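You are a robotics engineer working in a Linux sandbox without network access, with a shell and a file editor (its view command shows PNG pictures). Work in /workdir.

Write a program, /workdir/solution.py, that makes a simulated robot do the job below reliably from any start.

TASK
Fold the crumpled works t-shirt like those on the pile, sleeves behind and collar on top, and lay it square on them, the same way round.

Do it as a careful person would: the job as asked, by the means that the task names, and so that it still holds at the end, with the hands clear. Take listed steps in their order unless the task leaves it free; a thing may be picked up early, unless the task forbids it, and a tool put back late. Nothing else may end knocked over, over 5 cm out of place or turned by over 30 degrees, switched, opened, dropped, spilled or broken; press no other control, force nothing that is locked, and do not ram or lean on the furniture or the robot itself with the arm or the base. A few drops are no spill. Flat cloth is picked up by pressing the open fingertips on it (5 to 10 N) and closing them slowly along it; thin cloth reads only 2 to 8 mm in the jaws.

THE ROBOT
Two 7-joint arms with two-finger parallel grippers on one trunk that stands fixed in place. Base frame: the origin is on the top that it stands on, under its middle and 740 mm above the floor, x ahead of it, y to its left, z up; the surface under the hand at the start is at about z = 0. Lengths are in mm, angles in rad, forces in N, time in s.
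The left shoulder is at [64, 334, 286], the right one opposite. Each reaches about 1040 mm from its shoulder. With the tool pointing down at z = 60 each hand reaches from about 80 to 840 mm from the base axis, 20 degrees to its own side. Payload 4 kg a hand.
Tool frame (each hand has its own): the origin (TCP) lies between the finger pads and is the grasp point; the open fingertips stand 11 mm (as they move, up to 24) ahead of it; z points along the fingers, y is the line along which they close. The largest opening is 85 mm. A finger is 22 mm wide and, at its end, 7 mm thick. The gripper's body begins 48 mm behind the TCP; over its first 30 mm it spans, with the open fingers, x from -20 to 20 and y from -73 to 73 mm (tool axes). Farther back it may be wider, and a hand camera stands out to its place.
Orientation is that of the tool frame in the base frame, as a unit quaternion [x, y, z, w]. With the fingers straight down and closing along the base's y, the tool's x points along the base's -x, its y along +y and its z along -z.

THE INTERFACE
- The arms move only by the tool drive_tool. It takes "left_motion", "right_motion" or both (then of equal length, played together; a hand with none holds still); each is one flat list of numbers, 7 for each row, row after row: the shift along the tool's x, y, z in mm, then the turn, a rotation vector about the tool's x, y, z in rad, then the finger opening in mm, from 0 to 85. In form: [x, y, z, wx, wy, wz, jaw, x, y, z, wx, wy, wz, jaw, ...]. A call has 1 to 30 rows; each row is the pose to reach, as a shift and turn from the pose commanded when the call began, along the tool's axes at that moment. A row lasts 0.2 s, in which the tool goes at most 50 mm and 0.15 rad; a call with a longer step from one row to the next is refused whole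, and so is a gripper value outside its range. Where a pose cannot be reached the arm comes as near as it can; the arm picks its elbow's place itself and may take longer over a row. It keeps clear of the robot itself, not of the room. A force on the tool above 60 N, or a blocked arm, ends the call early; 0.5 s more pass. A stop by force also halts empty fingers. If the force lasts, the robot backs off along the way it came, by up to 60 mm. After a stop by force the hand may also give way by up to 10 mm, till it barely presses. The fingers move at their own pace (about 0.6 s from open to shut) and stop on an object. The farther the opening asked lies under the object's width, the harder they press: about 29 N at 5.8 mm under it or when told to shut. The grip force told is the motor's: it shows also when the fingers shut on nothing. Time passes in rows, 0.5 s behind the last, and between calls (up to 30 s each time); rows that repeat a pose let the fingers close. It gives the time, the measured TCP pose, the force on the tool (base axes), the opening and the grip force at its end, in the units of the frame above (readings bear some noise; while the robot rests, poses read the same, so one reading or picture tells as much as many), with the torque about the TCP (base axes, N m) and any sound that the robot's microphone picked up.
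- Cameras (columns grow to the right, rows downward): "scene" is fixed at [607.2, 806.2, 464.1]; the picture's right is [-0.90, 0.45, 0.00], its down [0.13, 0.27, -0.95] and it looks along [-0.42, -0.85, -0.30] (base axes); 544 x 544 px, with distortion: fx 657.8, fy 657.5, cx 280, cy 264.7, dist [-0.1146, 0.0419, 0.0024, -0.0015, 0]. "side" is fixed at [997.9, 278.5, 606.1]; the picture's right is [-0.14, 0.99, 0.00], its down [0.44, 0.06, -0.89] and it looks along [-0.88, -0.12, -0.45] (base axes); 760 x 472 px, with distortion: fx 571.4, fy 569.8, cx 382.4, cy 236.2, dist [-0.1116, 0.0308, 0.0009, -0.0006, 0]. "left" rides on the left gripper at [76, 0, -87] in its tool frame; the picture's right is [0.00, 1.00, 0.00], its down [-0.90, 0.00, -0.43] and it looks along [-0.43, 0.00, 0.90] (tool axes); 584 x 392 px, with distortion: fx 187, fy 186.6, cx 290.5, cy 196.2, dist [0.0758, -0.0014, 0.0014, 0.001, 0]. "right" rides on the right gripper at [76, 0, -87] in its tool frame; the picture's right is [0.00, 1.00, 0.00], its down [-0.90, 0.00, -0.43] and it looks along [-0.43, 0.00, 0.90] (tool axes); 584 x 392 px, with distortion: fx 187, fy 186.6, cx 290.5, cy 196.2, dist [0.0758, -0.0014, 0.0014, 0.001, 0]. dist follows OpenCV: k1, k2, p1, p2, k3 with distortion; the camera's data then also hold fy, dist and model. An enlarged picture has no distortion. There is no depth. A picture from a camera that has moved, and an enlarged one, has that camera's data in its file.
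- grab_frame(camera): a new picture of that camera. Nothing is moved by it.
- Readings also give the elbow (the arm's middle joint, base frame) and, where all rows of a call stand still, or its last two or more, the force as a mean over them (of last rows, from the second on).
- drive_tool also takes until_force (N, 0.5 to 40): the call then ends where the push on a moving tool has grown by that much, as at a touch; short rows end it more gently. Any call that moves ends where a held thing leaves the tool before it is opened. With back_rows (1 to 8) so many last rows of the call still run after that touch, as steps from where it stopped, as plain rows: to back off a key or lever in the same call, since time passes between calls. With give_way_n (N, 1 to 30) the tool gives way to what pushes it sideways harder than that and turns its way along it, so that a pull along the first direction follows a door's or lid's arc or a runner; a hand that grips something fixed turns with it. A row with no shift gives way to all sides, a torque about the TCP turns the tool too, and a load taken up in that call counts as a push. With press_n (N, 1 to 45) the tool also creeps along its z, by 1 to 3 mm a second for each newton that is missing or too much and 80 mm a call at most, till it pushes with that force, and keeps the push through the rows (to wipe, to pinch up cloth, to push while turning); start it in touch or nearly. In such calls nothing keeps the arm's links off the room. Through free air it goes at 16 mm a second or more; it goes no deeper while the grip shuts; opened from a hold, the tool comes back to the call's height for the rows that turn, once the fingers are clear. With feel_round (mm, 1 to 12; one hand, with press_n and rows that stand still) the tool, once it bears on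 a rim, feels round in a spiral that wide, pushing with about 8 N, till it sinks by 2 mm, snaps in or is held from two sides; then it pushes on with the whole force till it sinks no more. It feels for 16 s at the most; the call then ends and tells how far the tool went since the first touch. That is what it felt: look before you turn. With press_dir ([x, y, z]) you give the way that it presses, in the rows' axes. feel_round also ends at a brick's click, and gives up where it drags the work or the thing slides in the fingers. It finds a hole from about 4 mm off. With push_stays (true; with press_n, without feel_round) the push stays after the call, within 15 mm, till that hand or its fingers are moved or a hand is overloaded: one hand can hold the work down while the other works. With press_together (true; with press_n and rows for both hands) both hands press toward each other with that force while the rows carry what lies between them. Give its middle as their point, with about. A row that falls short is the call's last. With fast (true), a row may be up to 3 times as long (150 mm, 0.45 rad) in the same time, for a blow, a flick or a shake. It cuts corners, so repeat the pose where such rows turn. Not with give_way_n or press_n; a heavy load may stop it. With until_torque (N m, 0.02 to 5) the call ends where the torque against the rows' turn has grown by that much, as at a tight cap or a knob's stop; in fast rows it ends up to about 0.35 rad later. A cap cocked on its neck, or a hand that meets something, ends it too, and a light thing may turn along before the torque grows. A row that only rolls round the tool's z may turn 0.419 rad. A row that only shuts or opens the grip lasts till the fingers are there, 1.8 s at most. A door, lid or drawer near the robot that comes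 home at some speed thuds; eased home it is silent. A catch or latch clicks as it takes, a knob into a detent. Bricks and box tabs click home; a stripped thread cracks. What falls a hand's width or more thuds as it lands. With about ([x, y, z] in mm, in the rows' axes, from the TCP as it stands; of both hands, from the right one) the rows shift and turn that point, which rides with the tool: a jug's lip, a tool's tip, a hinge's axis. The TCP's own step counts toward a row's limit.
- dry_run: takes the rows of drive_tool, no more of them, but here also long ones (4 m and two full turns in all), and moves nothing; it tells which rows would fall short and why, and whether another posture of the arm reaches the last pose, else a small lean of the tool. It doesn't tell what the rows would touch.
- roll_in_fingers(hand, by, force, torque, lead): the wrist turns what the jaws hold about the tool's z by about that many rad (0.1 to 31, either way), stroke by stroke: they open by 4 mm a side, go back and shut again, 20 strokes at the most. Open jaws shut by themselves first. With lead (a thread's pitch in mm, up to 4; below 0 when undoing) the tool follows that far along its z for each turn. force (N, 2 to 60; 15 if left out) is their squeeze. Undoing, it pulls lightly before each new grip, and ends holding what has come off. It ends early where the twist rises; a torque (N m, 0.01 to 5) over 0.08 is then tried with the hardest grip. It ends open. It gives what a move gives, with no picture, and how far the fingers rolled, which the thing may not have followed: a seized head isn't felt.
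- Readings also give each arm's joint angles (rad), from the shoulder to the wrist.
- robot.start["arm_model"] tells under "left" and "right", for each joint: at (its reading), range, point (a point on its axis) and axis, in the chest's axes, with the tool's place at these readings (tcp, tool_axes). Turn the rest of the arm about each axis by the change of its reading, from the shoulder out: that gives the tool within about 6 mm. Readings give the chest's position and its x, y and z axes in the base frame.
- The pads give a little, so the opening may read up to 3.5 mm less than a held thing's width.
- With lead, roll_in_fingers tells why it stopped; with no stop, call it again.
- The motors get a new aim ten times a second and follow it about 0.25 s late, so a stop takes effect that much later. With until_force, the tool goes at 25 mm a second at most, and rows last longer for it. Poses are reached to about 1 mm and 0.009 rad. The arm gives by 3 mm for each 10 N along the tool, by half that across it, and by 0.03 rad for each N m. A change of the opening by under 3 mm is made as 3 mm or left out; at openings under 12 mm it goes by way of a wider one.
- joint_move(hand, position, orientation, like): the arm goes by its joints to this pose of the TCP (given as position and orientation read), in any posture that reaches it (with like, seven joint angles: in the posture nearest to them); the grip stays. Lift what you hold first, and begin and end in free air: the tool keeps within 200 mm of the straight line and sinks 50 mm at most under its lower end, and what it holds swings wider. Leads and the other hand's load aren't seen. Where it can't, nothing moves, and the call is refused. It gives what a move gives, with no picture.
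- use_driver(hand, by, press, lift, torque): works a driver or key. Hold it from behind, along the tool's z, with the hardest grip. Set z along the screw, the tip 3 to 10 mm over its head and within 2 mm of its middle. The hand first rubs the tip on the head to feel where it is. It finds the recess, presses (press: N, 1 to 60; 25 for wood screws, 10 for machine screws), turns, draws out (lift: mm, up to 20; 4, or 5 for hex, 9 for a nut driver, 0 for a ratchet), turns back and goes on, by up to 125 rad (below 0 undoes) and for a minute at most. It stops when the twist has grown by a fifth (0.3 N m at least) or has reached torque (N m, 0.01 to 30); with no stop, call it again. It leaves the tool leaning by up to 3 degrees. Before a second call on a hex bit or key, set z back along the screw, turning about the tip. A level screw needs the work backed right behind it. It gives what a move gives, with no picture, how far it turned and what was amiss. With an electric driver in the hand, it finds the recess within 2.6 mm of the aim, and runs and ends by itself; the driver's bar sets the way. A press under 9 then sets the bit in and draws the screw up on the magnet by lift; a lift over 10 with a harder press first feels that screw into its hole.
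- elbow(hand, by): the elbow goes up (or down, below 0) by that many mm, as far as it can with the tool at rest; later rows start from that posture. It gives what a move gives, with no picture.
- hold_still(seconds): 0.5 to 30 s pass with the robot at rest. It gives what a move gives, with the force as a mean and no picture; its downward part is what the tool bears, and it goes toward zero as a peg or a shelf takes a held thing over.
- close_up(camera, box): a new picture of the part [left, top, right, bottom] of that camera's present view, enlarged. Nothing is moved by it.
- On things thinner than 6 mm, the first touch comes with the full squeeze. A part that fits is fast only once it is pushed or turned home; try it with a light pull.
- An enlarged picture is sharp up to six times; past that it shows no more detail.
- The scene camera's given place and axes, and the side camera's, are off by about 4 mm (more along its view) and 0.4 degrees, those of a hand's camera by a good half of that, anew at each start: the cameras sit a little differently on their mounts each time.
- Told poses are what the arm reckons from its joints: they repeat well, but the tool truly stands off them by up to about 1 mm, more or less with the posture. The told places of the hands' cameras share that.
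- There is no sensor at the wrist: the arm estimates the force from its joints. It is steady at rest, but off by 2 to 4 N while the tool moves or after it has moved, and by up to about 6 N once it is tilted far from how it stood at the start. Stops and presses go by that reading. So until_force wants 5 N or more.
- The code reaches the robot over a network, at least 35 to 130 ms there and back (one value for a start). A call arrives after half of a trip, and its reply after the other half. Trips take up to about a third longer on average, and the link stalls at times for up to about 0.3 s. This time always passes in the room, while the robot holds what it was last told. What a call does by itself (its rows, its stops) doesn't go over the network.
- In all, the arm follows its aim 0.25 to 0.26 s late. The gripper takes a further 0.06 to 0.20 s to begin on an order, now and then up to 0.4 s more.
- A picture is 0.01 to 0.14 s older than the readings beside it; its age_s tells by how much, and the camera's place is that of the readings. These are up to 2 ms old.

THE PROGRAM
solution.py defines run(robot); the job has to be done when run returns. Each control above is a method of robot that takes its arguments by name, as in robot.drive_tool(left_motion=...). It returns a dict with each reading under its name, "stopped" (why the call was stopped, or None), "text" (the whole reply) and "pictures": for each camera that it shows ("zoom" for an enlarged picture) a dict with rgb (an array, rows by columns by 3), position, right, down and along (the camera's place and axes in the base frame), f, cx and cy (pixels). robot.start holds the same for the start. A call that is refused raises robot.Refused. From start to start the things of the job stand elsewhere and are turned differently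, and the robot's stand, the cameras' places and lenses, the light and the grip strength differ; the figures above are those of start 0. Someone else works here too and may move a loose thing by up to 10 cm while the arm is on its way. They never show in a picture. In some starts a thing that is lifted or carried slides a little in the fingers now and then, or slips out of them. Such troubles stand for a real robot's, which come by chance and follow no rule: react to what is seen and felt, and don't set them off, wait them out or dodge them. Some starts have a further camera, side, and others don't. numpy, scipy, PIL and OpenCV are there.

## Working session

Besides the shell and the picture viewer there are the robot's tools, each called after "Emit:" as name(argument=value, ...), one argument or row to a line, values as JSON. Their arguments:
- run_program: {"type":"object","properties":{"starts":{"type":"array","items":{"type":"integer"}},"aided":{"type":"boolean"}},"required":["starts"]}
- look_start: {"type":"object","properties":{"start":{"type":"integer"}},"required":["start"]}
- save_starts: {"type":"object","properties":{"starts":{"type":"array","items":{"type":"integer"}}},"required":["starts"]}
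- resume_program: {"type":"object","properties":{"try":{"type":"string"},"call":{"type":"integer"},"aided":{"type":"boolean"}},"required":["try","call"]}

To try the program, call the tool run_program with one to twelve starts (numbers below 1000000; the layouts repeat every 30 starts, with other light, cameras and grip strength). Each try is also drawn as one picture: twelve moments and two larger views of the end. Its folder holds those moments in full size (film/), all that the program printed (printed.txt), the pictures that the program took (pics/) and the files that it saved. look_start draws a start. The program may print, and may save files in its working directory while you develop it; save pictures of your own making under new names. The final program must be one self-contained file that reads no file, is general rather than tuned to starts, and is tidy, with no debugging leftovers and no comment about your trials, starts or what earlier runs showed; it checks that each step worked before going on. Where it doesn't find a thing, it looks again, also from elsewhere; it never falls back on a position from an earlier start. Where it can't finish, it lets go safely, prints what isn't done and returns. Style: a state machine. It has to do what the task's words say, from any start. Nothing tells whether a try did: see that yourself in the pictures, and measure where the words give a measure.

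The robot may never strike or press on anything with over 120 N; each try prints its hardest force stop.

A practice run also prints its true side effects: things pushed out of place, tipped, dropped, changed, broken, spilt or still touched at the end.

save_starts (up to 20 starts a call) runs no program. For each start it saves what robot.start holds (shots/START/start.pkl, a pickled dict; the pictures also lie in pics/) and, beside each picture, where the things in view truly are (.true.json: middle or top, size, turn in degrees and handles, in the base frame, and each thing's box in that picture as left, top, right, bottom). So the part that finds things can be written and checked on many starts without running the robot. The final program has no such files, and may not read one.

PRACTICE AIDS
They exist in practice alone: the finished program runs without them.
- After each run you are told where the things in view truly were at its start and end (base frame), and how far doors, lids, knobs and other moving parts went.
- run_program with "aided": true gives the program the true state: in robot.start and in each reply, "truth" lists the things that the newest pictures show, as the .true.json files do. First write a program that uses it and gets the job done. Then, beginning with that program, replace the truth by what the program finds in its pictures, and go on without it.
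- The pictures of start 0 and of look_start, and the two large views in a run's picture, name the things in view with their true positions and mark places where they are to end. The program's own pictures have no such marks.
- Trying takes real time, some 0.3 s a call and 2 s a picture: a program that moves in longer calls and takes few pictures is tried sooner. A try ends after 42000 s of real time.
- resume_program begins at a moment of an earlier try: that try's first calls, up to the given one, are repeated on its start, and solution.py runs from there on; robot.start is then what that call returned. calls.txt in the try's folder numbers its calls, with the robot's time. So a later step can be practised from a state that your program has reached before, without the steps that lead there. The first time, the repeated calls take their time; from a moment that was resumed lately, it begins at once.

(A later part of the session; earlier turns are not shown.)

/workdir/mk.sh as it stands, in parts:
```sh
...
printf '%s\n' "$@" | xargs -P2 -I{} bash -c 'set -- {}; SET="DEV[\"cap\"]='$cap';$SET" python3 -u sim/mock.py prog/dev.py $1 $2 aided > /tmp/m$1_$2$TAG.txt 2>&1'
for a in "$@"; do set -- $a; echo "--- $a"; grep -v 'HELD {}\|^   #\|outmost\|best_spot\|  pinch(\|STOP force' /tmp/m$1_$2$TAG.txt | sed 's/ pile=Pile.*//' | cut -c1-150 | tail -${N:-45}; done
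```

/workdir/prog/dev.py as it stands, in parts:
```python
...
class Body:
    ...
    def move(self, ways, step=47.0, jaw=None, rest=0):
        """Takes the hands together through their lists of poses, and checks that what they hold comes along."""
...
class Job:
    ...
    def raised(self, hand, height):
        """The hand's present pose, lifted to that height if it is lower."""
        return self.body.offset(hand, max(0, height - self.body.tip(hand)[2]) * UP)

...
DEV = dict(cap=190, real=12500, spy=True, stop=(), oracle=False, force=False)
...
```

```bash
cd /workdir; ls runs/021_start311894; head -5 runs/021_start311894/calls.txt; grep -n "real=" runs/018_start*/log.txt | awk -F: '{f=$1; l[f]=$0} END{for(k in l) print l[k]}' | cut -c1-110; grep -n "real=" runs/014_start*/log.txt | awk -F: '{f=$1; l[f]=$0} END{for(k in l) print l[k]}' | cut -c1-110; cat stages.py; cat pk19.py
```

```text
calls.txt
film
film.png
pics
printed.txt
solution.py
1 1.7 s drive_tool
2 1.8 s grab_frame
3 2.0 s grab_frame
4 9.8 s joint_move
5 9.9 s grab_frame
runs/018_start88/log.txt:265:   #169 drive 1  t=374.1 real=13861 | l [427, 463, 331] w85.2 F[1, -1, -3] q[-0.3
runs/018_start166/log.txt:298:   #143 drive 1  t=268.9 real=10176 | l [330, -255, 472] w84.8 F[-4, 1, -1] q[1.
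runs/018_start85/log.txt:259:   #167 drive 3 {'press_n': 7} t=347.3 real=12897 | r [446, 125, 2] w3.1 F[0, 0, 
runs/018_start58/log.txt:212:   #139 drive 1  t=286.1 real=10971 | l [426, 464, 330] w84.8 F[0, 0, -2] q[0.1, 
runs/018_start35/log.txt:186:   #114 drive 1  t=235.8 real=9719 | l [473, 345, 470] w84.9 F[0, 3, 1] q[-0.2, 0
runs/018_start104/log.txt:249:   #161 drive 1  t=342.9 real=13659 | l [427, 464, 332] w85.1 F[1, 1, -1] q[0.1,
runs/018_start43/log.txt:164:   #98 drive 1  t=190.2 real=8266 | l [508, 335, 440] w85.3 F[0, -1, 0] q[0.3, 0.
runs/018_start130/log.txt:237:   #150 drive 1  t=315.1 real=11544 | l [427, 464, 330] w85.1 F[0, 0, 1] q[-0.4,
runs/018_start136/log.txt:294:   #158 drive 7  t=260.4 real=13722 | l [289, -93, 329] w84.7 F[2, 1, 0] q[0.4, 
runs/018_start47/log.txt:179:   #111 drive 1  t=231.7 real=9870 | l [568, 405, 419] w85.1 F[-2, 1, 1] q[-0.2, 
runs/018_start134/log.txt:212:   #139 drive 1  t=290.1 real=11567 | l [426, 464, 331] w85.2 F[0, -2, 2] q[0.2,
runs/018_start100/log.txt:265:   #167 drive 6 {'until_force': 6} t=353.8 real=13745 | l [510, 414, 570] w4.5 F
runs/014_start69/log.txt:269:   #162 drive 5  t=299.0 real=11407 | l [427, 464, 330] w85.1 F[0, 2, -1] q[-0.4,
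runs/014_start60/log.txt:183:   #116 drive 1  t=226.2 real=8357 | l [568, 408, 420] w84.7 F[-1, -1, -1] q[0.0,
runs/014_start68/log.txt:173:   #108 drive 1  t=225.3 real=9601 | l [503, 337, 440] w85.3 F[-2, 0, 0] q[0.3, 0
runs/014_start67/log.txt:170:   #105 drive 1  t=213.0 real=8942 | l [507, 336, 440] w85.2 F[1, 0, 0] q[0.2, 0.
runs/014_start83/log.txt:167:   #102 drive 1  t=204.5 real=8231 | l [443, 267, 440] w85.1 F[-1, 0, 0] q[0.3, 0
runs/014_start40/log.txt:241:   #156 drive 8 {'until_force': 6} t=296.9 real=11569 | l [381, 257, 572] w2.4 F[
runs/014_start46/log.txt:254:   #163 drive 6 {'until_force': 6} t=301.4 real=11832 | l [319, 184, 565] w3.3 F[
runs/014_start72/log.txt:172:   #107 drive 1  t=227.5 real=9522 | l [508, 337, 439] w84.7 F[1, 0, -2] q[0.3, 0
runs/014_start71/log.txt:238:   #152 drive 5 {'until_force': 6} t=319.6 real=11658 | l [389, 405, 569] w2.5 F[
runs/014_start62/log.txt:187:   #118 drive 1  t=248.6 real=10317 | l [542, 368, 420] w85.0 F[2, 0, 0] q[0.1, 0
runs/014_start44/log.txt:302:   #196 drive 4  t=397.1 real=14787 | l [385, -448, 183] w85.2 F[-2, 0, -2] q[1.2
runs/014_start61/log.txt:190:   #121 drive 1  t=253.8 real=9836 | l [609, 463, 420] w85.1 F[0, 0, 1] q[-0.4, 0
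"""stages.py run:start ... : spread, halved and packet views of each pass"""
import sys; from an import *
def passes(d):
    fs=sorted(glob.glob(d+'/pics/*.png')); num=[int(os.path.basename(f)[:3]) for f in fs]; hand=[bool(re.search('_(left|right)',f)) for f in fs]
    out=[]
    for i in range(8,len(fs)-1):
        if hand[i] and hand[i+1] and num[i+1]==num[i]+1 and not hand[i-1] and (i+2>=len(fs) or hand[i+2]):
            out.append(fs[i:i+4])
    return out
def pile_of(s,d,upto):
    x,y,a=PILE[int(s)%30]
    if int(s)%30==26: x,y=459,285
    j=mkjob(int(s)%30); p=j.pile if int(s)%30!=26 else mkjob(23).pile
    best=p
    for f in sorted(glob.glob(d+'/pics/*.png')):
        if f>=upto: break
        if re.search('_(left|right)',f) and int(os.path.basename(f)[:3])>40:
            try: q=p.refit(rview(f))
            except Exception: q=None
            if q and length(q.site.origin-p.site.origin)<60: best=q
    return best,j
if __name__=='__main__':
    ims=[]
    for arg in sys.argv[1:]:
        run,s=arg.split(':'); d=f'runs/{run}_start{s}'
        for P in passes(d):
            pile,j=pile_of(s,d,P[0]); print(s,[os.path.basename(f) for f in P],pile.site.origin,j.hem_at,j.fold_at)
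            E=[dict(f=f,tr=None) for f in P]
            ims.append(ortho(E[0],pile.site,(-420,420),(-270,470),25.,1.5,s+' spread',more=E[1:2]))
            if len(E)>2: ims.append(ortho(E[2],pile.site,(-600,240),(-330,410),15.,1.5,'halved'))
            if len(E)>3: ims.append(ortho(E[3],pile.site,(-270,270),(-240,240),60.,1.0,'packet'))
            while len(ims)%3: ims.append(np.zeros((10,10,3),'u1'))
    mont(ims,cols=3,w=560,h=490)
import sys; from an import *
run=sys.argv[1]; ims=[]
for s in sys.argv[2:]:
    d=f'runs/{run}_start{s}'; fs=[f for f in sorted(glob.glob(d+'/pics/*.png')) if re.search('_(left|right)',f)]
    # the pile as first seen, then the last view from above of each run
    x,y,a=PILE[int(s)%30]; home=Pile(Site(vec(x,y,0),np.radians(a)),278,360,39)
    f=fs[-1]; v=rview(f); p=home.refit(v) or home
    im=ortho(dict(f=f,tr=None),p.site,(-200,200),(-235,235),60.,1.0,s); ims.append(im)
    ch=Map([v],p.site,(-240,240),(-280,280),height=60.); m=ch.largest(ndimage.binary_opening(ch.cloth,iterations=2))
    print(s,os.path.basename(f),'blue extent u %.0f..%.0f v %.0f..%.0f'%(ch.u[m].min(),ch.u[m].max(),ch.v[m].min(),ch.v[m].max()))
mont(ims,cols=5,w=380,h=446)
```

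```bash
cd /workdir; sleep 45; for f in /tmp/m28_1.txt /tmp/m7_1.txt; do echo "--- $f"; grep -v 'HELD {}\|^   #\|best_spot' $f | sed 's/ pile=Pile.*//' | cut -c1-170 | tail -22; done; cat runs/021_start120208/printed.txt | cut -c1-200 | head -30
```

```text
--- /tmp/m28_1.txt
  outmost(<5199>, [-0.83 -0.56  0.  ]) -> ([   8. -260.    0.], [0.93 0.38 0.  ])
  outmost(<5199>, [ 0.5  -0.87  0.  ]) -> ([ 180. -300.    0.], [-0.47  0.88  0.  ])
  outmost(<5199>, [-1.   -0.09  0.  ]) -> ([   4. -252.    0.], [0.99 0.15 0.  ])
  outmost(<5199>, [ 0.94 -0.34  0.  ]) -> ([ 312. -172.    0.], [-0.94  0.35  0.  ])
  outmost(<5199>, [-0.82  0.57  0.  ]) -> ([ 28. -52.   0.], [ 0.91 -0.41  0.  ])
  outmost(<5199>, [0.9  0.43 0.  ]) -> ([292.   4.   0.], [-0.92 -0.4   0.  ])
  outmost(<5199>, [-0.16  0.99  0.  ]) -> ([240.  60.   0.], [ 0.2  -0.98  0.  ])
!! t=45.1 left vs robot -6
!! t=45.1 right vs robot -6
  outmost(<14454>, [ 0.5  -0.87  0.  ]) -> ([ 210.26 -280.4     0.  ], [-0.53  0.85  0.  ])
  pinch({left: [ 199.72 -263.4     0.     -1.02    0.      0.      0.  ]}, 45) -> True
  pinch_tip(left, [ 180. -300.    0.], [ 0.5  -0.87  0.  ]) -> 0.000
== place_pile t=51.8 span=None drop=None at=None holding=['left']
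  HELD {'left': [[-111, -347]]}
  refit(View, False) -> Pile([ 176.46 -626.32],270.9,288x369,39)
  refit(View, False) -> Pile([ 419.24 -621.63],270.9,289x368,39)
  refit(View, False) -> Pile([ 411.7  -246.82],271.1,290x370,39)
  push_pile(Site([ 419.69 -246.37],271.1), 24) -> True
== take_lowest t=91.9 span=None drop=None at=None holding=['left']
CAPPED
bench -223.0 521.0 home Pile([ 176.96 -626.11],271.1,288x368,39) station Pile([ 419.69 -246.37],271.1,288x368,39) (0, -260) (-140, -240) ('right', 'left')
end t=93 real=105
--- /tmp/m7_1.txt
  outmost(<5312>, [ 0.98 -0.2   0.  ]) -> ([404.  -4.   0.], [-0.91 -0.41  0.  ])
  outmost(<5312>, [0.27 0.96 0.  ]) -> ([188. 172.   0.], [-0.21 -0.98  0.  ])
  outmost(<5312>, [ 0.77 -0.64  0.  ]) -> ([376. -48.   0.], [-0.69  0.72  0.  ])
  outmost(<5312>, [-0.42  0.91  0.  ]) -> ([ 44. 140.   0.], [ 0.5  -0.87  0.  ])
  outmost(<5312>, [ 0.17 -0.99  0.  ]) -> ([ 176. -132.    0.], [-0.08  1.    0.  ])
  outmost(<5312>, [-0.94  0.33  0.  ]) -> ([-100.   48.    0.], [ 0.99 -0.13  0.  ])
  outmost(<5312>, [-0.59 -0.81  0.  ]) -> ([-96.  24.   0.], [0.66 0.75 0.  ])
  outmost(<12261>, [0.96 0.3  0.  ]) -> ([412.1   -5.87   0.  ], [-0.99 -0.17  0.  ])
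  pinch({right: [392.38  -9.19   0.     0.17   0.     0.     0.  ]}, 45) -> True
  pinch_tip(right, [404.   0.   0.], [0.96 0.3  0.  ]) -> 0.000
== place_pile t=45.2 span=None drop=None at=None holding=['right']
  HELD {'right': [[-350, -161]]}
  refit(View, False) -> Pile([529.71 355.6 ],45.9,289x368,39)
  push_pile(Site([530.63 355.82],45.9), 24) -> True
== take_lowest t=51.6 span=None drop=None at=None holding=['right']
  HELD {'right': [[-350, -161]]}
  hanging_length(right) -> 750.0
  outmost(<7116>, [-0.07  1.   -0.  ]) -> ([269.73  76.11   0.  ], [ 0.16 -0.99  0.  ])
  pinch({left: [272.85  56.36   0.     0.79   0.     0.     0.  ]}, 45) -> True
  pinch_tip(left, [350. 160.   0.], [-0.07  1.   -0.  ]) -> -0.937
== examine t=72.5 span=None drop=None at=None holding=['right', 'left']
  HELD {'left': [[318, -205]], 'right': [[-350, -161]]}
Set back: the hands did not get there (they fell short)
Set back: the hands did not get there (they fell short)
Set back: the hands did not get there (they fell short)
Set back: the hands did not get there (they fell short)
Set back: the hands did not get there (they fell short)
Set back: the hands did not get there (they fell short)
Set back: the hands did not get there (they fell short)
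Set back: the hands did not get there (they fell short)
Set back: the hands did not get there (they fell short)
Set back: the hands did not get there (they fell short)
Not done: the shirt is not folded and on the pile
```

```bash
cd /workdir; cp prog/dev.py /tmp/dev_pick.py; cat >> /tmp/dev_pick.py <<'EOF'


DEV.update(stop=('place_pile',), real=1200, spy=False)
_run = run
_prepare = prepare
JOB = []
def prepare(job, variant, robot):
    JOB.append(job); _prepare(job, variant, robot)
def run(robot):
    _run(robot)
    job = JOB[0]
    if job.body.holding:
        hand, = job.body.holding
        job.body.move({hand: [job.raised(hand, 200)]}); print('LIFTED', job.body.holding)
    raise SystemError('partial test only')
EOF
cp /tmp/dev_pick.py solution.py; python3 -m py_compile solution.py; sed -n 18,34p runs/021_start120208/calls.txt | tr '\n' ';'
```

```text
18 39.0 s grab_frame;19 52.9 s joint_move;20 55.9 s joint_move;21 58.7 s drive_tool;22 58.8 s grab_frame;23 58.9 s grab_frame;24 58.9 s grab_frame;25 59.0 s grab_frame;26 62.3 s drive_tool;27 62.3 s grab_frame;28 65.3 s drive_tool;29 67.9 s elbow;30 68.6 s drive_tool;31 69.4 s drive_tool;32 70.6 s drive_tool;33 71.3 s drive_tool;34 72.1 s drive_tool;
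```

Emit:
run_program(
  starts=[120208,781090,1000,88],
  aided=true,
)

```text
start 120208: the program crashed; ended at 75 s after 33 calls; force stops 0; side effects: wear tee is still touched; picture: runs/023_start120208/film.png
truly, at the start (base frame, mm): works t-shirt middle [174.0, -135.0, 45.0], its own corners (two of the hem, then the upper outer ends) [[183.0, -127.0, 55.0], [99.0, -93.0, 1.0], [165.0, -110.0, 1.0], [99.0, -237.0, 1.0]], the middle of its top edge [147.0, -163.0, 4.0], 13% lying open; folded works t-shirt middle [177.0, -626.0, 29.0], turned -89.0 degrees; folded works t-shirt middle [195.0, -633.0, 9.0], turned -91.0 degrees
truly, at the end (base frame, mm): works t-shirt middle [172.0, -137.0, 66.0], its own corners (two of the hem, then the upper outer ends) [[176.0, -136.0, 61.0], [99.0, -93.0, 1.0], [165.0, -110.0, 1.0], [111.0, -227.0, 187.0]], the middle of its top edge [145.0, -165.0, 5.0], 12% lying open; folded works t-shirt middle [177.0, -626.0, 29.0], turned -89.0 degrees; folded works t-shirt middle [195.0, -633.0, 9.0], turned -91.0 degrees
Traceback (most recent call last):
  File "solution.py", line 1421, in run
    raise SystemError('partial test only')
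SystemError: partial test only

start 781090: the program crashed; ended at 72 s after 33 calls; force stops 0; side effects: wear tee is still touched; picture: runs/023_start781090/film.png
truly, at the start (base frame, mm): works t-shirt middle [153.0, -135.0, 45.0], its own corners (two of the hem, then the upper outer ends) [[160.0, -125.0, 55.0], [71.0, -110.0, 1.0], [139.0, -113.0, 1.0], [102.0, -251.0, 1.0]], the middle of its top edge [133.0, -169.0, 4.0], 13% lying open; folded works t-shirt middle [127.0, -576.0, 29.0], turned -89.0 degrees; folded works t-shirt middle [145.0, -583.0, 9.0], turned -91.0 degrees
truly, at the end (base frame, mm): works t-shirt middle [153.0, -137.0, 67.0], its own corners (two of the hem, then the upper outer ends) [[155.0, -135.0, 61.0], [71.0, -110.0, 1.0], [139.0, -113.0, 1.0], [120.0, -240.0, 190.0]], the middle of its top edge [131.0, -170.0, 4.0], 12% lying open; folded works t-shirt middle [127.0, -576.0, 29.0], turned -89.0 degrees; folded works t-shirt middle [145.0, -583.0, 9.0], turned -91.0 degrees
Traceback (most recent call last):
  File "solution.py", line 1421, in run
    raise SystemError('partial test only')
SystemError: partial test only

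start 1000: the program crashed; ended at 87 s after 45 calls; force stops 0; side effects: wear tee is still touched; picture: runs/023_start1000/film.png
truly, at the start (base frame, mm): works t-shirt middle [153.0, -135.0, 45.0], its own corners (two of the hem, then the upper outer ends) [[160.0, -125.0, 55.0], [71.0, -110.0, 1.0], [139.0, -113.0, 1.0], [102.0, -251.0, 1.0]], the middle of its top edge [133.0, -169.0, 4.0], 13% lying open; folded works t-shirt middle [127.0, -576.0, 29.0], turned -89.0 degrees; folded works t-shirt middle [145.0, -583.0, 9.0], turned -91.0 degrees
truly, at the end (base frame, mm): works t-shirt middle [155.0, -139.0, 65.0], its own corners (two of the hem, then the upper outer ends) [[158.0, -135.0, 59.0], [71.0, -110.0, 1.0], [139.0, -113.0, 1.0], [117.0, -243.0, 184.0]], the middle of its top edge [132.0, -170.0, 4.0], 13% lying open; folded works t-shirt middle [127.0, -576.0, 29.0], turned -89.0 degrees; folded works t-shirt middle [145.0, -583.0, 9.0], turned -91.0 degrees
Traceback (most recent call last):
  File "solution.py", line 1421, in run
    raise SystemError('partial test only')
SystemError: partial test only

start 88: the program crashed; ended at 71 s after 31 calls; force stops 0; side effects: wear tee is still touched; picture: runs/023_start88/film.png
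truly, at the start (base frame, mm): works t-shirt middle [174.0, -135.0, 45.0], its own corners (two of the hem, then the upper outer ends) [[183.0, -127.0, 55.0], [99.0, -93.0, 1.0], [165.0, -110.0, 1.0], [99.0, -237.0, 1.0]], the middle of its top edge [147.0, -163.0, 4.0], 13% lying open; folded works t-shirt middle [177.0, -626.0, 29.0], turned -89.0 degrees
truly, at the end (base frame, mm): works t-shirt middle [174.0, -139.0, 65.0], its own corners (two of the hem, then the upper outer ends) [[178.0, -137.0, 58.0], [99.0, -93.0, 1.0], [165.0, -110.0, 1.0], [103.0, -227.0, 197.0]], the middle of its top edge [145.0, -165.0, 4.0], 13% lying open; folded works t-shirt middle [177.0, -626.0, 29.0], turned -89.0 degrees; folded works t-shirt middle [195.0, -633.0, 9.0], turned -91.0 degrees
Traceback (most recent call last):
  File "solution.py", line 1421, in run
    raise SystemError('partial test only')
SystemError: partial test only
```

```bash
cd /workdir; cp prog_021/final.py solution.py
for s in 120208 1000; do echo "--- $s"; sed -n '/== pick_up/,$p' runs/023_start$s/log.txt | grep -v 'outmost\|best_spot\|pic ' | sed 's/ pile=Pile.*//' | cut -c1-190; done; for s in 781090 88; do grep -c "Set back" runs/023_start$s/log.txt; done
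```

```text
--- 120208
== pick_up t=54.6 span=None drop=None at=None holding=[]
   #21 drive 12  t=58.3 real=185 | l [205, 1, 440] w85.1 F[0, -1, -1] q[0.5, 0.2, -0.8, 1.2, 0.2, 1.8, -1.3] | r [426, -463, 331] w85.1 F[0, -1, 1] q[-0.4, 0.2, -0.0, 1.5, 0.0, 1.5, 0.4]
   #26 drive 9  t=61.3 real=197 | l [229, -360, 270] w85.1 F[-2, -1, -2] q[1.0, 1.0, -0.9, 0.6, 0.5, 1.5, -0.8]
   #28 drive 8  t=64.1 real=205 | l [147, -243, 75] w45.1 F[-2, 0, -1] q[1.1, 1.3, -0.8, 0.5, 0.5, 1.8, -0.8]
   #29 elbow 0 {'hand': 'left', 'by': 45.3749358434369} t=66.4 real=212 | l [146, -243, 75] w45.1 F[-1, 0, -1] q[1.3, 1.2, -0.1, 0.5, -0.2, 1.8, -0.6] elbow [189.2, -46.8, 421.1] ideal [177.
   #30 drive 2  t=67.5 real=230 | l [137, -251, 10] w45.1 F[-1, -1, -1] q[1.3, 1.3, -0.1, 0.5, -0.2, 1.7, -0.6]
   #31 drive 6 {'press_n': 7} t=70.6 real=339 | l [135, -250, 7] w45.6 F[0, -1, 8] q[1.2, 1.4, -0.7, 0.5, 0.4, 1.7, -0.8]
   #32 drive 3 {'press_n': 7} t=73.6 real=464 | l [135, -250, 9] w7.7 F[0, 0, 8] q[1.2, 1.4, -0.7, 0.5, 0.4, 1.7, -0.7]
  pinch({left: [ 137.77 -251.78    0.     -0.72   -0.38    0.33   -0.  ]}, 45) -> True
  pinch_tip(left, [ 132. -260.    0.], [-0.46 -0.89  0.  ]) -> 1.400
== place_pile t=73.6 span=None drop=None at=None holding=['left']
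CAPPED
bench -223.0 521.0 home Pile([ 174.85 -626.79],271.2,282x360,39) station Pile([ 416.85 -246.58],271.2,282x360,39) (0, -260) (-140, -240) ('right', 'left')
   #33 drive 5  t=75.2 real=526 | l [153, -230, 193] w7.2 F[0, -2, -2] q[1.1, 1.1, -0.8, 0.7, 0.3, 1.8, -0.8]
LIFTED ['left']
--- 1000
== pick_up t=54.3 span=None drop=None at=None holding=[]
   #21 drive 12  t=58.1 real=171 | l [207, -1, 440] w85.0 F[0, 0, -1] q[0.5, 0.2, -0.9, 1.2, 0.2, 1.8, -1.3] | r [427, -463, 330] w85.0 F[-2, 1, 0] q[-0.4, 0.2, -0.0, 1.5, 0.0, 1.5, 0.4]
   #26 drive 9  t=61.1 real=183 | l [228, -368, 268] w85.0 F[1, -1, 2] q[1.0, 1.0, -0.9, 0.6, 0.4, 1.5, -0.8]
   #28 drive 10  t=63.5 real=191 | l [153, -240, 91] w45.1 F[-1, 1, 0] q[1.0, 1.0, -0.9, 1.3, 0.8, 1.2, -0.4]
   #29 elbow 0 {'hand': 'left', 'by': 70.43941116907251} t=65.9 real=197 | l [153, -239, 90] w45.1 F[-1, 0, 0] q[1.4, 0.8, -0.0, 1.3, 0.0, 1.1, 0.0] elbow [120.8, 34.0, 578.1] ideal [108.  3
   #30 drive 2  t=67.5 real=200 | l [153, -241, 90] w45.1 F[0, 0, 0] q[1.4, 0.8, -0.0, 1.3, 0.0, 1.1, 0.0]
   #31 drive 2  t=68.2 real=202 | l [152, -241, 87] w45.1 F[1, 1, 1] q[1.4, 0.8, -0.0, 1.3, 0.0, 1.1, 0.0]
Set back: the hands did not get there (they fell short)
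== recover t=68.2 span=None drop=None at=None holding=[]
   #32 drive 1  t=69.4 real=205 | l [152, -241, 87] w50.4 F[1, 1, 1] q[1.4, 0.8, -0.0, 1.3, 0.0, 1.1, 0.0] | r [427, -463, 330] w50.0 F[-2, 1, 0] q[-0.4, 0.2, -0.0, 1.5, 0.0, 1.5, 0.4]
   #33 drive 6  t=71.2 real=212 | l [216, -177, 250] w50.4 F[0, 0, -1] q[1.2, 0.6, -0.0, 1.2, 0.0, 1.4, 0.2]
   #34 drive 1  t=72.0 real=215 | l [216, -177, 249] w50.4 F[0, 0, 0] q[1.2, 0.6, -0.0, 1.2, 0.0, 1.4, 0.2] | r [427, -464, 330] w50.0 F[-2, 1, 0] q[-0.4, 0.2, -0.0, 1.5, 0.0, 1.5, 0.4]
== pick_up t=72.0 span=None drop=None at=None holding=[]
   #35 drive 11  t=74.8 real=226 | l [205, 0, 441] w85.0 F[1, 0, 0] q[1.3, 0.1, 0.2, 1.2, -0.0, 1.8, -1.1] | r [427, -464, 330] w85.0 F[-2, 1, 0] q[-0.4, 0.2, -0.0, 1.5, 0.0, 1.5, 0.4]
   #40 drive 8  t=77.7 real=239 | l [223, -300, 268] w85.0 F[0, 0, 0] q[1.2, 0.9, 0.1, 0.6, -0.4, 1.7, -1.0]
   #42 drive 7  t=79.8 real=263 | l [137, -257, 12] w45.1 F[0, 1, 0] q[1.2, 1.1, 0.0, 1.0, -0.5, 1.3, -0.9]
   #43 drive 6 {'press_n': 7} t=81.6 real=339 | l [134, -257, 8] w45.5 F[1, 0, 8] q[1.2, 1.1, 0.0, 1.0, -0.5, 1.3, -0.9]
   #44 drive 3 {'press_n': 7} t=84.2 real=453 | l [134, -257, 10] w6.3 F[0, 0, 7] q[1.2, 1.1, 0.0, 1.0, -0.5, 1.3, -0.9]
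  pinch({left: [ 135.6  -256.13    0.     -0.14   -0.49    0.07   -0.  ]}, 45) -> True
  pinch_tip(left, [ 144. -268.    0.], [ 0.02 -1.    0.  ]) -> 1.400
== place_pile t=84.2 span=None drop=None at=None holding=['left']
CAPPED
bench -223.0 521.0 home Pile([ 123.42 -574.83],270.9,282x361,39) station Pile([ 370.19 -370.87],270.9,282x361,39) (0, -260) (-340, -240) ('left', 'right')
   #45 drive 5  t=86.5 real=550 | l [155, -233, 194] w6.3 F[-1, -1, -2] q[1.2, 0.9, 0.0, 0.9, -0.5, 1.7, -1.0]
LIFTED ['left']
0
0
```

```bash
cd /workdir; grep -v 'HELD {}\|^   #\|best_spot\|outmost' /tmp/m7_1.txt | sed 's/ pile=Pile.*//' | cut -c1-190 | tail -42
```

```text
  pinch({right: [359.88 291.88   0.     0.8    0.     0.     0.  ], left: [620.21 568.76   0.     0.8    0.     0.     0.  ]}, 50) -> True
  stretch(455.0) -> 455.1
== take_side t=107.8 span=698.0 drop=450.0 at=None holding=[]
  find(View, Site([423.05 208.28],45.9), surface) -> Site([440.77 195.09],48.2)
Set back: the cross fold lies at the wrong place
== recover t=111.6 span=698.0 drop=450.0 at=None holding=[]
== pick_up t=113.9 span=698.0 drop=450.0 at=None holding=[]
  pinch({right: [225.48  26.48   0.     2.84   0.     0.     0.  ]}, 45) -> True
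  pinch_tip(right, [192.  16.   0.], [-0.7  -0.72  0.  ]) -> -0.763
== take_lowest t=133.4 span=698.0 drop=450.0 at=None holding=['right']
  HELD {'right': [[-320, -156]]}
  hanging_length(right) -> 729.9
  pinch({left: [302.91  97.39   0.     0.94   0.     0.     0.  ]}, 45) -> True
  pinch_tip(left, [340. 160.   0.], [-0.07  1.   -0.  ]) -> -0.834
== examine t=160.1 span=698.0 drop=450.0 at=None holding=['right', 'left']
  HELD {'left': [[168, -640]], 'right': [[-320, -156]]}
      STOP force
  stretch(810.0) -> 749.2
  ORACLE near [[246.  34. 544. 730.] [554. 756. 648.  23.]] drop [104.  32. 458. -14.] vision take_sleeve truth take_sleeve span=734 drop=450.0 at=70.0
== take_sleeve t=168.4 span=734.2 drop=450.0 at=70.0 holding=['right', 'left']
  HELD {'left': [[168, -640]], 'right': [[-320, -156]]}
  pinch({left: [374.57  65.73   0.     0.49   0.     0.     0.  ]}, 45) -> True
  pinch_tip(left, [425.  90.   0.], [0.91 0.41 0.  ]) -> 0.000
== examine t=185.2 span=734.2 drop=450.0 at=70.0 holding=['right', 'left']
  HELD {'left': [[346, -155]], 'right': [[-320, -156]]}
      STOP force
  stretch(810.0) -> 672.0
  ORACLE near [[783. 525.  22. 651.] [489. 678. 687.  28.]] drop [478. 484.   7. -22.] vision spread truth spread span=657 drop=480.0 at=70.0
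== spread t=194.1 span=657.0 drop=480.0 at=70.0 holding=['right', 'left']
  HELD {'left': [[346, -155]], 'right': [[-320, -156]]}
== fold_across t=208.2 span=657.0 drop=480.0 at=70.0 holding=[]
  find_seams((View, View), Site([652.43 236.51],45.9)) -> ([320.46 232.59   0.  ], [601.26 511.9    0.  ])
  pinch({right: [320.46 232.59   0.     0.8    0.     0.     0.  ], left: [601.26 511.9    0.     0.8    0.     0.     0.  ]}, 50) -> True
  stretch(455.0) -> 455.0
== take_side t=226.2 span=657.0 drop=480.0 at=70.0 holding=[]
  find(View, Site([423.05 208.28],45.9), surface) -> Site([455.36 202.58],42.4)
Set back: the cross fold lies at the wrong place
== recover t=230.0 span=657.0 drop=480.0 at=70.0 holding=[]
== pick_up t=232.3 span=657.0 drop=480.0 at=70.0 holding=[]
CAPPED
bench -223.0 521.0 home Pile([530.63 355.82],45.9,288x369,39) station Pile([530.63 355.82],45.9,288x369,39) (0, -171) (-180, -190) ('right', 'left')
end t=233 real=309
```

```bash
cd /workdir; S='DEV["cap"]=260;Job.REFOLD_UNTIL=0;Job._f=Job.flaws;Job.flaws=lambda s,v: (s._f(v) or ["forced"]) if s.lays<2 else s._f(v)'
SET="$S" python3 -u sim/mock.py prog/dev.py 7 1 aided > /tmp/m7_1.txt 2>&1 &
SET="$S" python3 -u sim/mock.py prog/dev.py 13 2 aided > /tmp/m13_2.txt 2>&1 &
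wait; for f in /tmp/m7_1.txt /tmp/m13_2.txt; do echo "--- $f"; sed -n '/== take_side/,$p' $f | grep -v 'HELD {}\|^   #\|best_spot\|outmost' | sed 's/ span=.*//' | cut -c1-190 | tail -42; done
```

```text
--- /tmp/m7_1.txt
== take_side t=107.6
  find(View, Site([423.05 208.28],45.9), surface) -> Site([375.02 240.85],53.9)
  find_side_fold(View, Site([540.71  94.1 ],45.9)) -> (-154.6, 20.0, 15.2)
  pinch({right: [402.92  12.42   0.    -0.77   0.     0.     0.  ], left: [246.48 164.24   0.    -0.77   0.     0.     0.  ]}, 50) -> True
== fold_sides t=120.3
  HELD {'left': [[-170, -621], [-139, -115]], 'right': [[-168, -358]]}
== inspect t=133.5
  find(View, Site([529.71 355.6 ],45.9), 67.0) -> Site([525.83 373.62],52.7)
  creases(<6682>) -> 0.066
  flaws(View) -> ()
To be laid again: forced
== retake_side t=139.7
  pinch({right: [548.85 141.25  51.    -0.77   0.     0.     0.  ], left: [392.4  293.06  51.    -0.77   0.     0.     0.  ]}, 50) -> True
== fold_sides t=149.2
  HELD {'left': [[-177, -112], [-189, -655]], 'right': [[-198, -349]]}
== inspect t=161.6
  find(View, Site([529.71 355.6 ],45.9), 67.0) -> Site([517.07 380.34],57.3)
  creases(<6687>) -> 0.067
  flaws(View) -> (the shirt lies askew on the pile)
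To be laid again: the shirt lies askew on the pile
== retake_side t=165.7
  pinch({right: [548.85 141.25  51.    -0.77   0.     0.     0.  ], left: [392.4  293.06  51.    -0.77   0.     0.     0.  ]}, 50) -> True
== fold_sides t=175.2
  HELD {'left': [[-169, -114]], 'right': [[-206, -346]]}
== inspect t=187.7
  find(View, Site([529.71 355.6 ],45.9), 67.0) -> Site([505.74 385.88],59.6)
  creases(<6680>) -> 0.110
  flaws(View) -> (the shirt lies askew on the pile, the shirt sticks out over the pile)
== return_pile t=195.0
  push_pile(Site([530.63 355.82],45.9), 30.0) -> True
== finish t=195.0
Not done: the shirt lies askew on the pile; the shirt sticks out over the pile
bench -223.0 521.0 home Pile([530.63 355.82],45.9,288x369,39) station Pile([530.63 355.82],45.9,288x369,39) (0, -171) (-180, -190) ('right', 'left')
end t=197 real=281
--- /tmp/m13_2.txt
== take_side t=110.7
  find(View, Site([423.35 207.98],45.9), surface) -> Site([439.25 198.65],47.1)
  find_side_fold(View, Site([541.45  93.68],45.9)) -> (-139.8, -24.0, -15.9)
  pinch({right: [445.68  -8.16   0.    -0.77   0.     0.     0.  ], left: [289.02 143.44   0.    -0.77   0.     0.     0.  ]}, 50) -> True
== fold_sides t=123.4
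  HELD {'left': [[-153, -608], [-145, -115]], 'right': [[-146, -360]]}
== inspect t=136.5
  find(View, Site([530.09 355.16],45.9), 67.0) -> Site([505.75 357.07],50.5)
  creases(<6684>) -> 0.065
  flaws(View) -> ()
To be laid again: forced
== retake_side t=142.7
  pinch({right: [541.13 149.45  51.    -0.77   0.     0.     0.  ], left: [384.47 301.05  51.    -0.77   0.     0.     0.  ]}, 50) -> True
== fold_sides t=152.2
  HELD {'left': [[-157, -115], [-155, -600]], 'right': [[-173, -354]]}
== inspect t=164.7
  find(View, Site([530.09 355.16],45.9), 67.0) -> Site([514.07 370.38],51.7)
  creases(<6680>) -> 0.048
  flaws(View) -> (the shirt sticks out over the pile)
To be laid again: the shirt sticks out over the pile
== retake_side t=168.7
  pinch({right: [541.13 149.45  51.    -0.77   0.     0.     0.  ], left: [384.47 301.05  51.    -0.77   0.     0.     0.  ]}, 50) -> True
== fold_sides t=178.2
  HELD {'left': [[-171, -100]], 'right': [[-198, -354]]}
== inspect t=190.7
  find(View, Site([530.09 355.16],45.9), 67.0) -> Site([522.17 374.17],51.7)
  creases(<6686>) -> 0.064
  flaws(View) -> (the shirt sticks out over the pile)
== return_pile t=198.5
  push_pile(Site([530.43 356.23],45.9), 30.0) -> True
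== finish t=198.5
Not done: the shirt sticks out over the pile
bench -223.0 521.0 home Pile([530.43 356.23],45.9,288x368,39) station Pile([530.43 356.23],45.9,288x368,39) (0, -171) (-180, -190) ('right', 'left')
end t=201 real=345
```

```bash
cd /workdir; diff prog_021/c_job.py prog/c_job.py; diff prog_021/b_vision.py prog/b_vision.py; diff prog_021/a_motion.py prog/a_motion.py; ls -lt *.py | head -8; cat allpk3.py
```

```text
26a27
>     LAY_LIMIT = 3
29a31
>     CREASED = "the folded shirt is creased"
39c41
<         self.hung = self.span = self.drop = self.lobe_place = self.hem_hand = None
---
>         self.hung = self.span = self.drop = self.lobe_place = self.hem_hand = self.target = None
41c43
<         self.poor_holds = self.missed_tips = 0
---
>         self.poor_holds = self.missed_tips = self.lays = 0
152a155,159
>     def can_pinch(self, hand, spot, outward):
>         """Whether a spot at the cloth's rim lies free, within reach, and far enough from the other arm."""
>         return (self.room(spot) > 35 and self.reach(hand, spot) > -25
>                 and self.ease({hand: self.at_rim(hand, spot, outward), other(hand): self.body.pose(other(hand))}) > 18)
> 
383a391,403
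>     def lift_hands(self, height, jaw=None):
>         """Raises both hands. One that the other arm hems in first draws back from that arm, or else goes by its joints."""
>         body = self.body
>         for hand in HANDS:
>             away = at_height(body.tip(hand) - self.arms[other(hand)].shoulder, 0)
>             if length(away) < 200:
>                 back = pose(90 * unit(away), 0)
>                 try:
>                     body.move({hand: [body.pose(hand) + back + pose(15 * UP, 0), self.raised(hand, height) + back]})
>                 except Mishap:
>                     body.swing(hand, self.raised(hand, height) + 2 * back)
>         body.move({hand: [self.raised(hand, height)] for hand in HANDS}, jaw=jaw)
> 
445,446c465
<         tips = [(tip, way) for way in ways for tip, inward in [chart.outmost(mask, way)]
<                 if self.room(tip + 20 * inward) > 35 and self.reach(hand, tip + 20 * inward) > -25]
---
>         tips = [(tip, way) for way in ways for tip, inward in [chart.outmost(mask, way)] if self.can_pinch(hand, tip + 20 * inward, -inward)]
618c637
<         return self.fold_sides
---
>         return self.take_side
632c651
<         if (abs(excess) > 22 or abs(middle.angle - site.angle) > 0.13) and self.body.reading["time"] < self.REFOLD_UNTIL:
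---
>         if (not -26 < excess < 34 or abs(middle.angle - site.angle) > 0.19) and self.body.reading["time"] < self.REFOLD_UNTIL:
637,639c656,664
<     def fold_sides(self):
<         """Lifts the halved shirt by a side fold and lays it on the pile with both sides and sleeves behind."""
<         body, site, hands = self.body, self.pile.site.shifted(*self.fold_at), self.side_hands
---
>     def pinch_side_fold(self, site, u, v, z):
>         """Pinches a side fold with both hands, given where it meets the cross fold; tells whether they hold it."""
>         spots = {hand: self.side_hold(site, u, v + along, z) for hand, along in zip(self.side_hands, Shirt.SIDE_HOLDS)}
>         self.body.move({hand: [spot + pose(250 * UP, 0)] for hand, spot in spots.items()})
>         return self.body.pinch(spots, 50)
> 
>     def take_side(self):
>         """Takes the halved shirt by the line on which its near side is to fold."""
>         site = self.pile.site.shifted(*self.fold_at)
641,648c666,674
<             u, fold, excess = self.find_side_fold(self.look_down(hands[1], site.at(-50, 150), site.u), site)
<             spots = {hand: self.side_hold(site, u, fold + along) for hand, along in zip(hands, Shirt.SIDE_HOLDS)}
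<             body.move({hand: [spot + pose(250 * UP, 0)] for hand, spot in spots.items()})
<             if body.pinch(spots, 50):
<                 break
<         else:
<             raise Mishap("the fingers got no hold of the side fold")
<         ways = self.side_fold_ways(self.pile.shifted(0, np.clip(2 - 0.4 * excess, -12, 14)), hands)
---
>             u, fold, excess = self.find_side_fold(self.look_down(self.side_hands[1], site.at(-50, 150), site.u), site)
>             if self.pinch_side_fold(site, u, fold, 0):
>                 self.target, self.lays = self.pile.shifted(0, np.clip(2 - 0.4 * excess, -12, 14)), 0
>                 return self.fold_sides
>         raise Mishap("the fingers got no hold of the side fold")
> 
>     def fold_sides(self):
>         """Lifts the shirt by its side fold and lays it on the pile with both sides and sleeves behind."""
>         body, ways = self.body, self.side_fold_ways(self.target, self.side_hands)
653a680
>         self.lays += 1
667c694
<         checks = {"the shirt lies askew on the pile": np.abs(site.of(middle.origin)).max() > 20 or abs(middle.angle - site.angle) > 0.16,
---
>         checks = {"the shirt lies askew on the pile": np.abs(site.of(middle.origin)).max() > 25 or abs(middle.angle - site.angle) > 0.19,
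669c696
<                   "the folded shirt is creased": chart.creases(plain) > 0.12}
---
>                   self.CREASED: chart.creases(plain) > 0.14}
673c700
<         """Compares the folded shirt with the pile under it."""
---
>         """Compares the folded shirt with the pile under it. A flawed one is laid again, a misshapen one then folded anew."""
676c703,706
<         if flaws and self.body.reading["time"] < self.REFOLD_UNTIL:
---
>         if flaws and self.lays < self.LAY_LIMIT:
>             print("To be laid again:", "; ".join(flaws))
>             return self.retake_side
>         if set(flaws) - {self.CREASED} and self.body.reading["time"] < self.REFOLD_UNTIL:
681a712,720
>     def retake_side(self):
>         """Takes the folded shirt by the side fold that the hands have just let go of."""
>         target = self.target
>         for inside in (4, 14, 24):
>             if self.pinch_side_fold(target.site, inside - target.width / 2, 3 - target.long / 2, target.top + 12):
>                 return self.fold_sides
>         self.lays = self.LAY_LIMIT
>         return self.inspect
> 
704c743
<         body.move({hand: [self.raised(hand, 250)] for hand in HANDS})
---
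>         self.lift_hands(250)
729c768
<         self.body.move({hand: [self.raised(hand, 330)] for hand in HANDS}, jaw=85)
---
>         self.lift_hands(330, jaw=85)
737,739c776,777
<         body = self.body
<         body.holding = []
<         body.move({hand: [self.raised(hand, 330)] for hand in HANDS}, jaw=85)
---
>         self.body.holding = []
>         self.lift_hands(330, jaw=85)
84c84,85
<         end = points[reach > reach.max() - 5].mean(0)
---
>         ends = points[reach > reach.max() - 5]
>         end = ends[np.argmin(length(ends - ends.mean(0)))]
-rw-r--r-- 1 agent agent 68148 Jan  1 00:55 solution.py
-rw-r--r-- 1 agent agent  1134 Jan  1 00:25 t32.py
-rw-r--r-- 1 agent agent  1414 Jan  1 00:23 t31.py
-rw-r--r-- 1 agent agent  1131 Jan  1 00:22 t30.py
-rw-r--r-- 1 agent agent   578 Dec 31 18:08 t29.py
-rw-r--r-- 1 agent agent   463 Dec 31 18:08 t28.py
-rw-r--r-- 1 agent agent  1214 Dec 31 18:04 t27.py
-rw-r--r-- 1 agent agent  1395 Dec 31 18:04 t26.py
from allpk2 import *
from scipy import ndimage
D=[d for d in D if d['old']<0.7]
bad={'018:85','013:39','013:33','017:74','013:34','013:56','020:781090','019:1000','020:1013'}
def lab(d): return 'B' if d['name'] in bad or d['name']=='017:98' and d['top']==100 else 'g' if d['name']=='020:137151' or d['name']=='020:442538' and d['old']>.12 else '.'
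def show(title,fn):
    r=sorted(((fn(d),lab(d),d['name']) for d in D),reverse=True); print(title); print('  ',' '.join('%s%.3f%s'%(l,x,'('+n[4:]+')') for x,l,n in r[:20]), '| other B:',[(n,round(float(x),3)) for x,l,n in r[20:] if l=='B'])
def mask(d,low=-150,top=128,nu=55,nv=100,er=0,w=108):
    u,v=d['u'],d['v']; m=(np.abs(u)<w)&(v>low)&(v<top)&~((v>-85)&(v<55))&~((np.abs(u)<nu)&(v>nv))
    return m&ndimage.binary_erosion(d['cloth'],iterations=er) if er else m
show('old',lambda d:d['old'])
show('dark, no neck',lambda d:np.percentile(dark(d)[mask(d)],99))
show('abs, no neck, eroded',lambda d:np.percentile(np.abs(dark(d))[mask(d,er=9)],99))
show('abs, no neck, eroded, low 165',lambda d:np.percentile(np.abs(dark(d))[mask(d,low=-165,er=9)],99))
show('abs wide 8/2',lambda d:np.percentile(np.abs(dark(d,8,2))[mask(d,low=-165,er=10)],99))
def grad(d,s=2):
    br=cv2.GaussianBlur(np.log(d['rgb'][...,2]+8),(0,0),s); return 10*np.hypot(*np.gradient(br))
show('grad',lambda d:np.percentile(grad(d)[mask(d,low=-165,er=7)],98))
show('grad no collar',lambda d:np.percentile(grad(d)[mask(d,low=-165,er=7,nu=70,nv=80)],98))
show('grad low only',lambda d:np.percentile(grad(d)[mask(d,low=-175,top=0,er=7,w=125)],98))
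```

```bash
cd /workdir; for f in t30.py t31.py t32.py; do echo "## $f"; cat $f; done; for s in 160222 301264 358835; do echo "-- $s"; cat runs/021_start$s/printed.txt | cut -c1-140; done
```

```text
## t30.py
import sys; from stages import *
for arg in sys.argv[1:]:
    run,s=arg.split(':'); d=f'runs/{run}_start{s}'; fs=[f for f in sorted(glob.glob(d+'/pics/*.png')) if re.search('_(left|right)',f) and not os.path.basename(f).startswith('000')]
    x,y,a=PILE[int(s)%30]; v0=rview(fs[5]); home=Pile(Site(vec(x,y,0),np.radians(a)),280,362,38).refit(v0); logo=Logo(v0,home)
    P=passes(d)[0]; pile,j=pile_of(s,d,P[0]); pile.width,pile.long,pile.top=home.width,home.long,38; j.pile=pile; j.logo=logo
    site=pile.site.shifted(*j.fold_at); v=rview(P[2]); mid=logo.find(v,site.shifted(0,pile.long/2-20),pile.surface); j.body.reading=dict(time=9999)
    print(arg,'size',round(home.width),round(home.long),'u,fold,excess',np.round(j.find_side_fold(v,site)),'angle',round(mid.angle-site.angle,2),end=' ')
    v=rview(P[3]); m=logo.find(v,pile.site,66.)
    if m:
        ch=Map([v],pile.site,(-240,240),(-280,280),height=66.); u,w=m.of(ch.points); plain=(np.abs(u)<108)&(w>-150)&(w<128)&~((w>-85)&(w<55))&~((np.abs(u)<55)&(w>100))
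        print('crease %.3f low %.3f'%(ch.creases(plain),ch.creases(plain&(w<0))),end='')
    print(flush=True)
## t31.py
from an import *
ims=[]
for run,s,n in (('021',120208,'033_left'),):
    f=f'runs/{run}_start{s}/pics/{n}.png'; v=rview(f); j=mkjob(s%30,station=False); j.plan(); j.body.holding=[]
    p=v.picture; print('camera',np.round(p['position']),np.round(p['along'],2),np.round(p['right'],2))
    site=j.pile.site
    ch=Map([rview(f'runs/{run}_start{s}/pics/{x}.png') for x in ('028_left','029_right','030_scene','031_side')], Site(LEVEL, 0.0), (-100, 800), (-700, 700), 4.0, 15.0); mask=j.loose_cloth(ch)
    for a in (0,.5,-.5,1,-1,1.7,-1.7):
        way=heading(site.angle-0.5+a); tip,inw=ch.outmost(mask,way); print(a,tip,inw,'room',j.room(tip+20*inw).round(),'reach',j.reach('left',tip+20*inw).round())
    way=heading(site.angle-0.5); guess=ch.outmost(mask,way)[0]
    c2=Map([v],Site(guess,bearing(way)),(-260,240),(-190,190)); tip,inw=c2.outmost(j.loose_cloth(c2),way); spot=tip+20*inw; print('second look',tip,inw,spot,j.reach('left',spot))
    w=j.waiting('right'); j.body.pose=lambda h:w
    poses=[j.facing('left',spot,-inw)]
    for tilt,angle in ((0,.7),(.3,.7),(.3,1.4),(.5,1.4)):
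        for way in map(heading,bearing(-inw)+vec(angle,-angle)): poses.append(j.facing('left',spot,way,-tilt*way))
    for q in poses: print(q,[round(j.ease({'left':q+pose(z*UP,0),'right':w})) for z in (0,110,200,270)])
    ims=[cv2.imread(f),cv2.imread(f'runs/{run}_start{s}/pics/028_left.png')]
mont(ims,cols=2,w=700,h=470)
## t32.py
from an import *
for d in sorted(glob.glob('runs/02[01]_start*')+glob.glob('runs/019_start*')):
    s=int(d.split('start')[1]); fs=[f for f in sorted(glob.glob(d+'/pics/*.png')) if int(os.path.basename(f)[:3])>10]
    k=[i for i,f in enumerate(fs) if '_scene' in f]
    if not k or s%30 not in eval(sys.argv[1]): continue
    four=[f for f in fs[k[0]-2:k[0]+2] if abs(int(os.path.basename(f)[:3])-int(os.path.basename(fs[k[0]])[:3]))<=2]
    j=mkjob(s%30,station=False); j.body.holding=[]; site=j.pile.site; hand=j.hands_along(site.u)[0]
    w=j.waiting(other(hand)); j.body.pose=lambda h:w
    if s%30 in (23,26): j.pile=Pile(Site(vec(520,346,0),site.angle),280,360,39)
    ch=Map([rview(f) for f in four[:2]], Site(LEVEL, 0.0), (-100, 800), (-700, 700), 4.0, 15.0); mask=j.loose_cloth(ch); out=[]
    for a in (0,.5,-.5,1,-1,1.7,-1.7):
        way=heading(site.angle-0.5+a); tip,inw=ch.outmost(mask,way); sp=tip+20*inw
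        old=j.room(sp)>35 and j.reach(hand,sp)>-25
        if old: out.append('%s:%s e%d'%(a,sp[:2].round(),j.ease({hand:j.at_rim(hand,sp,-inw),other(hand):w})))
    print('L%d'%(s%30),s,hand,*out[:3],flush=True)
-- 160222
Set back: the cross fold lies at the wrong place
Set back: the shirt does not lie open
Set back: the shirt does not lie open
solution.py:397: RuntimeWarning: Mean of empty slice.
  return at_height(end, 0), unit(at_height(points[length(points - end) < 55].mean(0) - end - way, 0))
numpy/_core/_methods.py:136: RuntimeWarning: 
  ret = um.true_divide(
Not done: the folded shirt is creased
-- 301264
To be folded again: the folded shirt is creased
Not done: the shirt is not folded and on the pile
-- 358835
To be folded again: the folded shirt is creased
Set back: the shirt does not lie front up
Set back: the pile does not show where it was
Set back: the pile does not show where it was
Not done: the shirt is not folded and on the pile; the pile is not back in its place
```

```bash
cd /workdir; python3 t30.py 021:160222 021:301264 021:358835 021:792014 021:311894 021:626942 021:116324 021:689233 021:162499 020:1013 020:1043 020:137151 020:442538 020:781090 020:406222 019:1000 019:1006 2>&1 | cut -c1-150
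```

```text
021:160222 size 278 359 u,fold,excess [-138.  -18.   28.] angle 0.02 
021:301264 size 277 358 u,fold,excess [-126.  -10.   -0.] angle -0.02 crease 0.122 low 0.077
021:358835 size 283 365 u,fold,excess [-156.  -16.    1.] angle 0.04 crease 0.208 low 0.228
021:792014 size 280 360 u,fold,excess [-129.  -18.  -11.] angle -0.12 crease 0.105 low 0.060
021:311894 size 282 363 u,fold,excess [-131.  -20.   -2.] angle 0.0 crease 0.050 low 0.033
021:626942 size 280 360 u,fold,excess [-154.  -26.   -1.] angle 0.06 crease 0.046 low 0.034
021:116324 size 280 361 u,fold,excess [-140.  -18.  -10.] angle 0.06 crease 0.081 low 0.085
021:689233 size 282 364 u,fold,excess [-147.  -28.   -0.] angle 0.02 crease 0.063 low 0.039
021:162499 size 281 363 u,fold,excess [-145.  -12.   -2.] angle 0.04 crease 0.086 low 0.066
020:1013 size 281 361 u,fold,excess [-105.  -28.   -8.] angle -0.06 crease 0.087 low 0.089
020:1043 size 282 362 u,fold,excess [-97. -20.  -6.] angle -0.04 crease 0.087 low 0.062
020:137151 size 281 361 u,fold,excess [-142.  -12.   12.] angle -0.0 crease 0.093 low 0.047
020:442538 size 278 360 u,fold,excess [-149.  -32.   16.] angle 0.04 crease 0.084 low 0.047
020:781090 size 284 364 u,fold,excess [-129.  -12.    5.] angle -0.06 crease 0.141 low 0.036
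020:406222 size 281 361 u,fold,excess [-136.  -16.   -4.] angle -0.02 crease 0.052 low 0.042
019:1000 size 282 363 u,fold,excess [-181.  -32.    9.] angle -0.02 
019:1006 size 282 361 u,fold,excess [-135.  -18.   -2.] angle -0.0 crease 0.061 low 0.052
```

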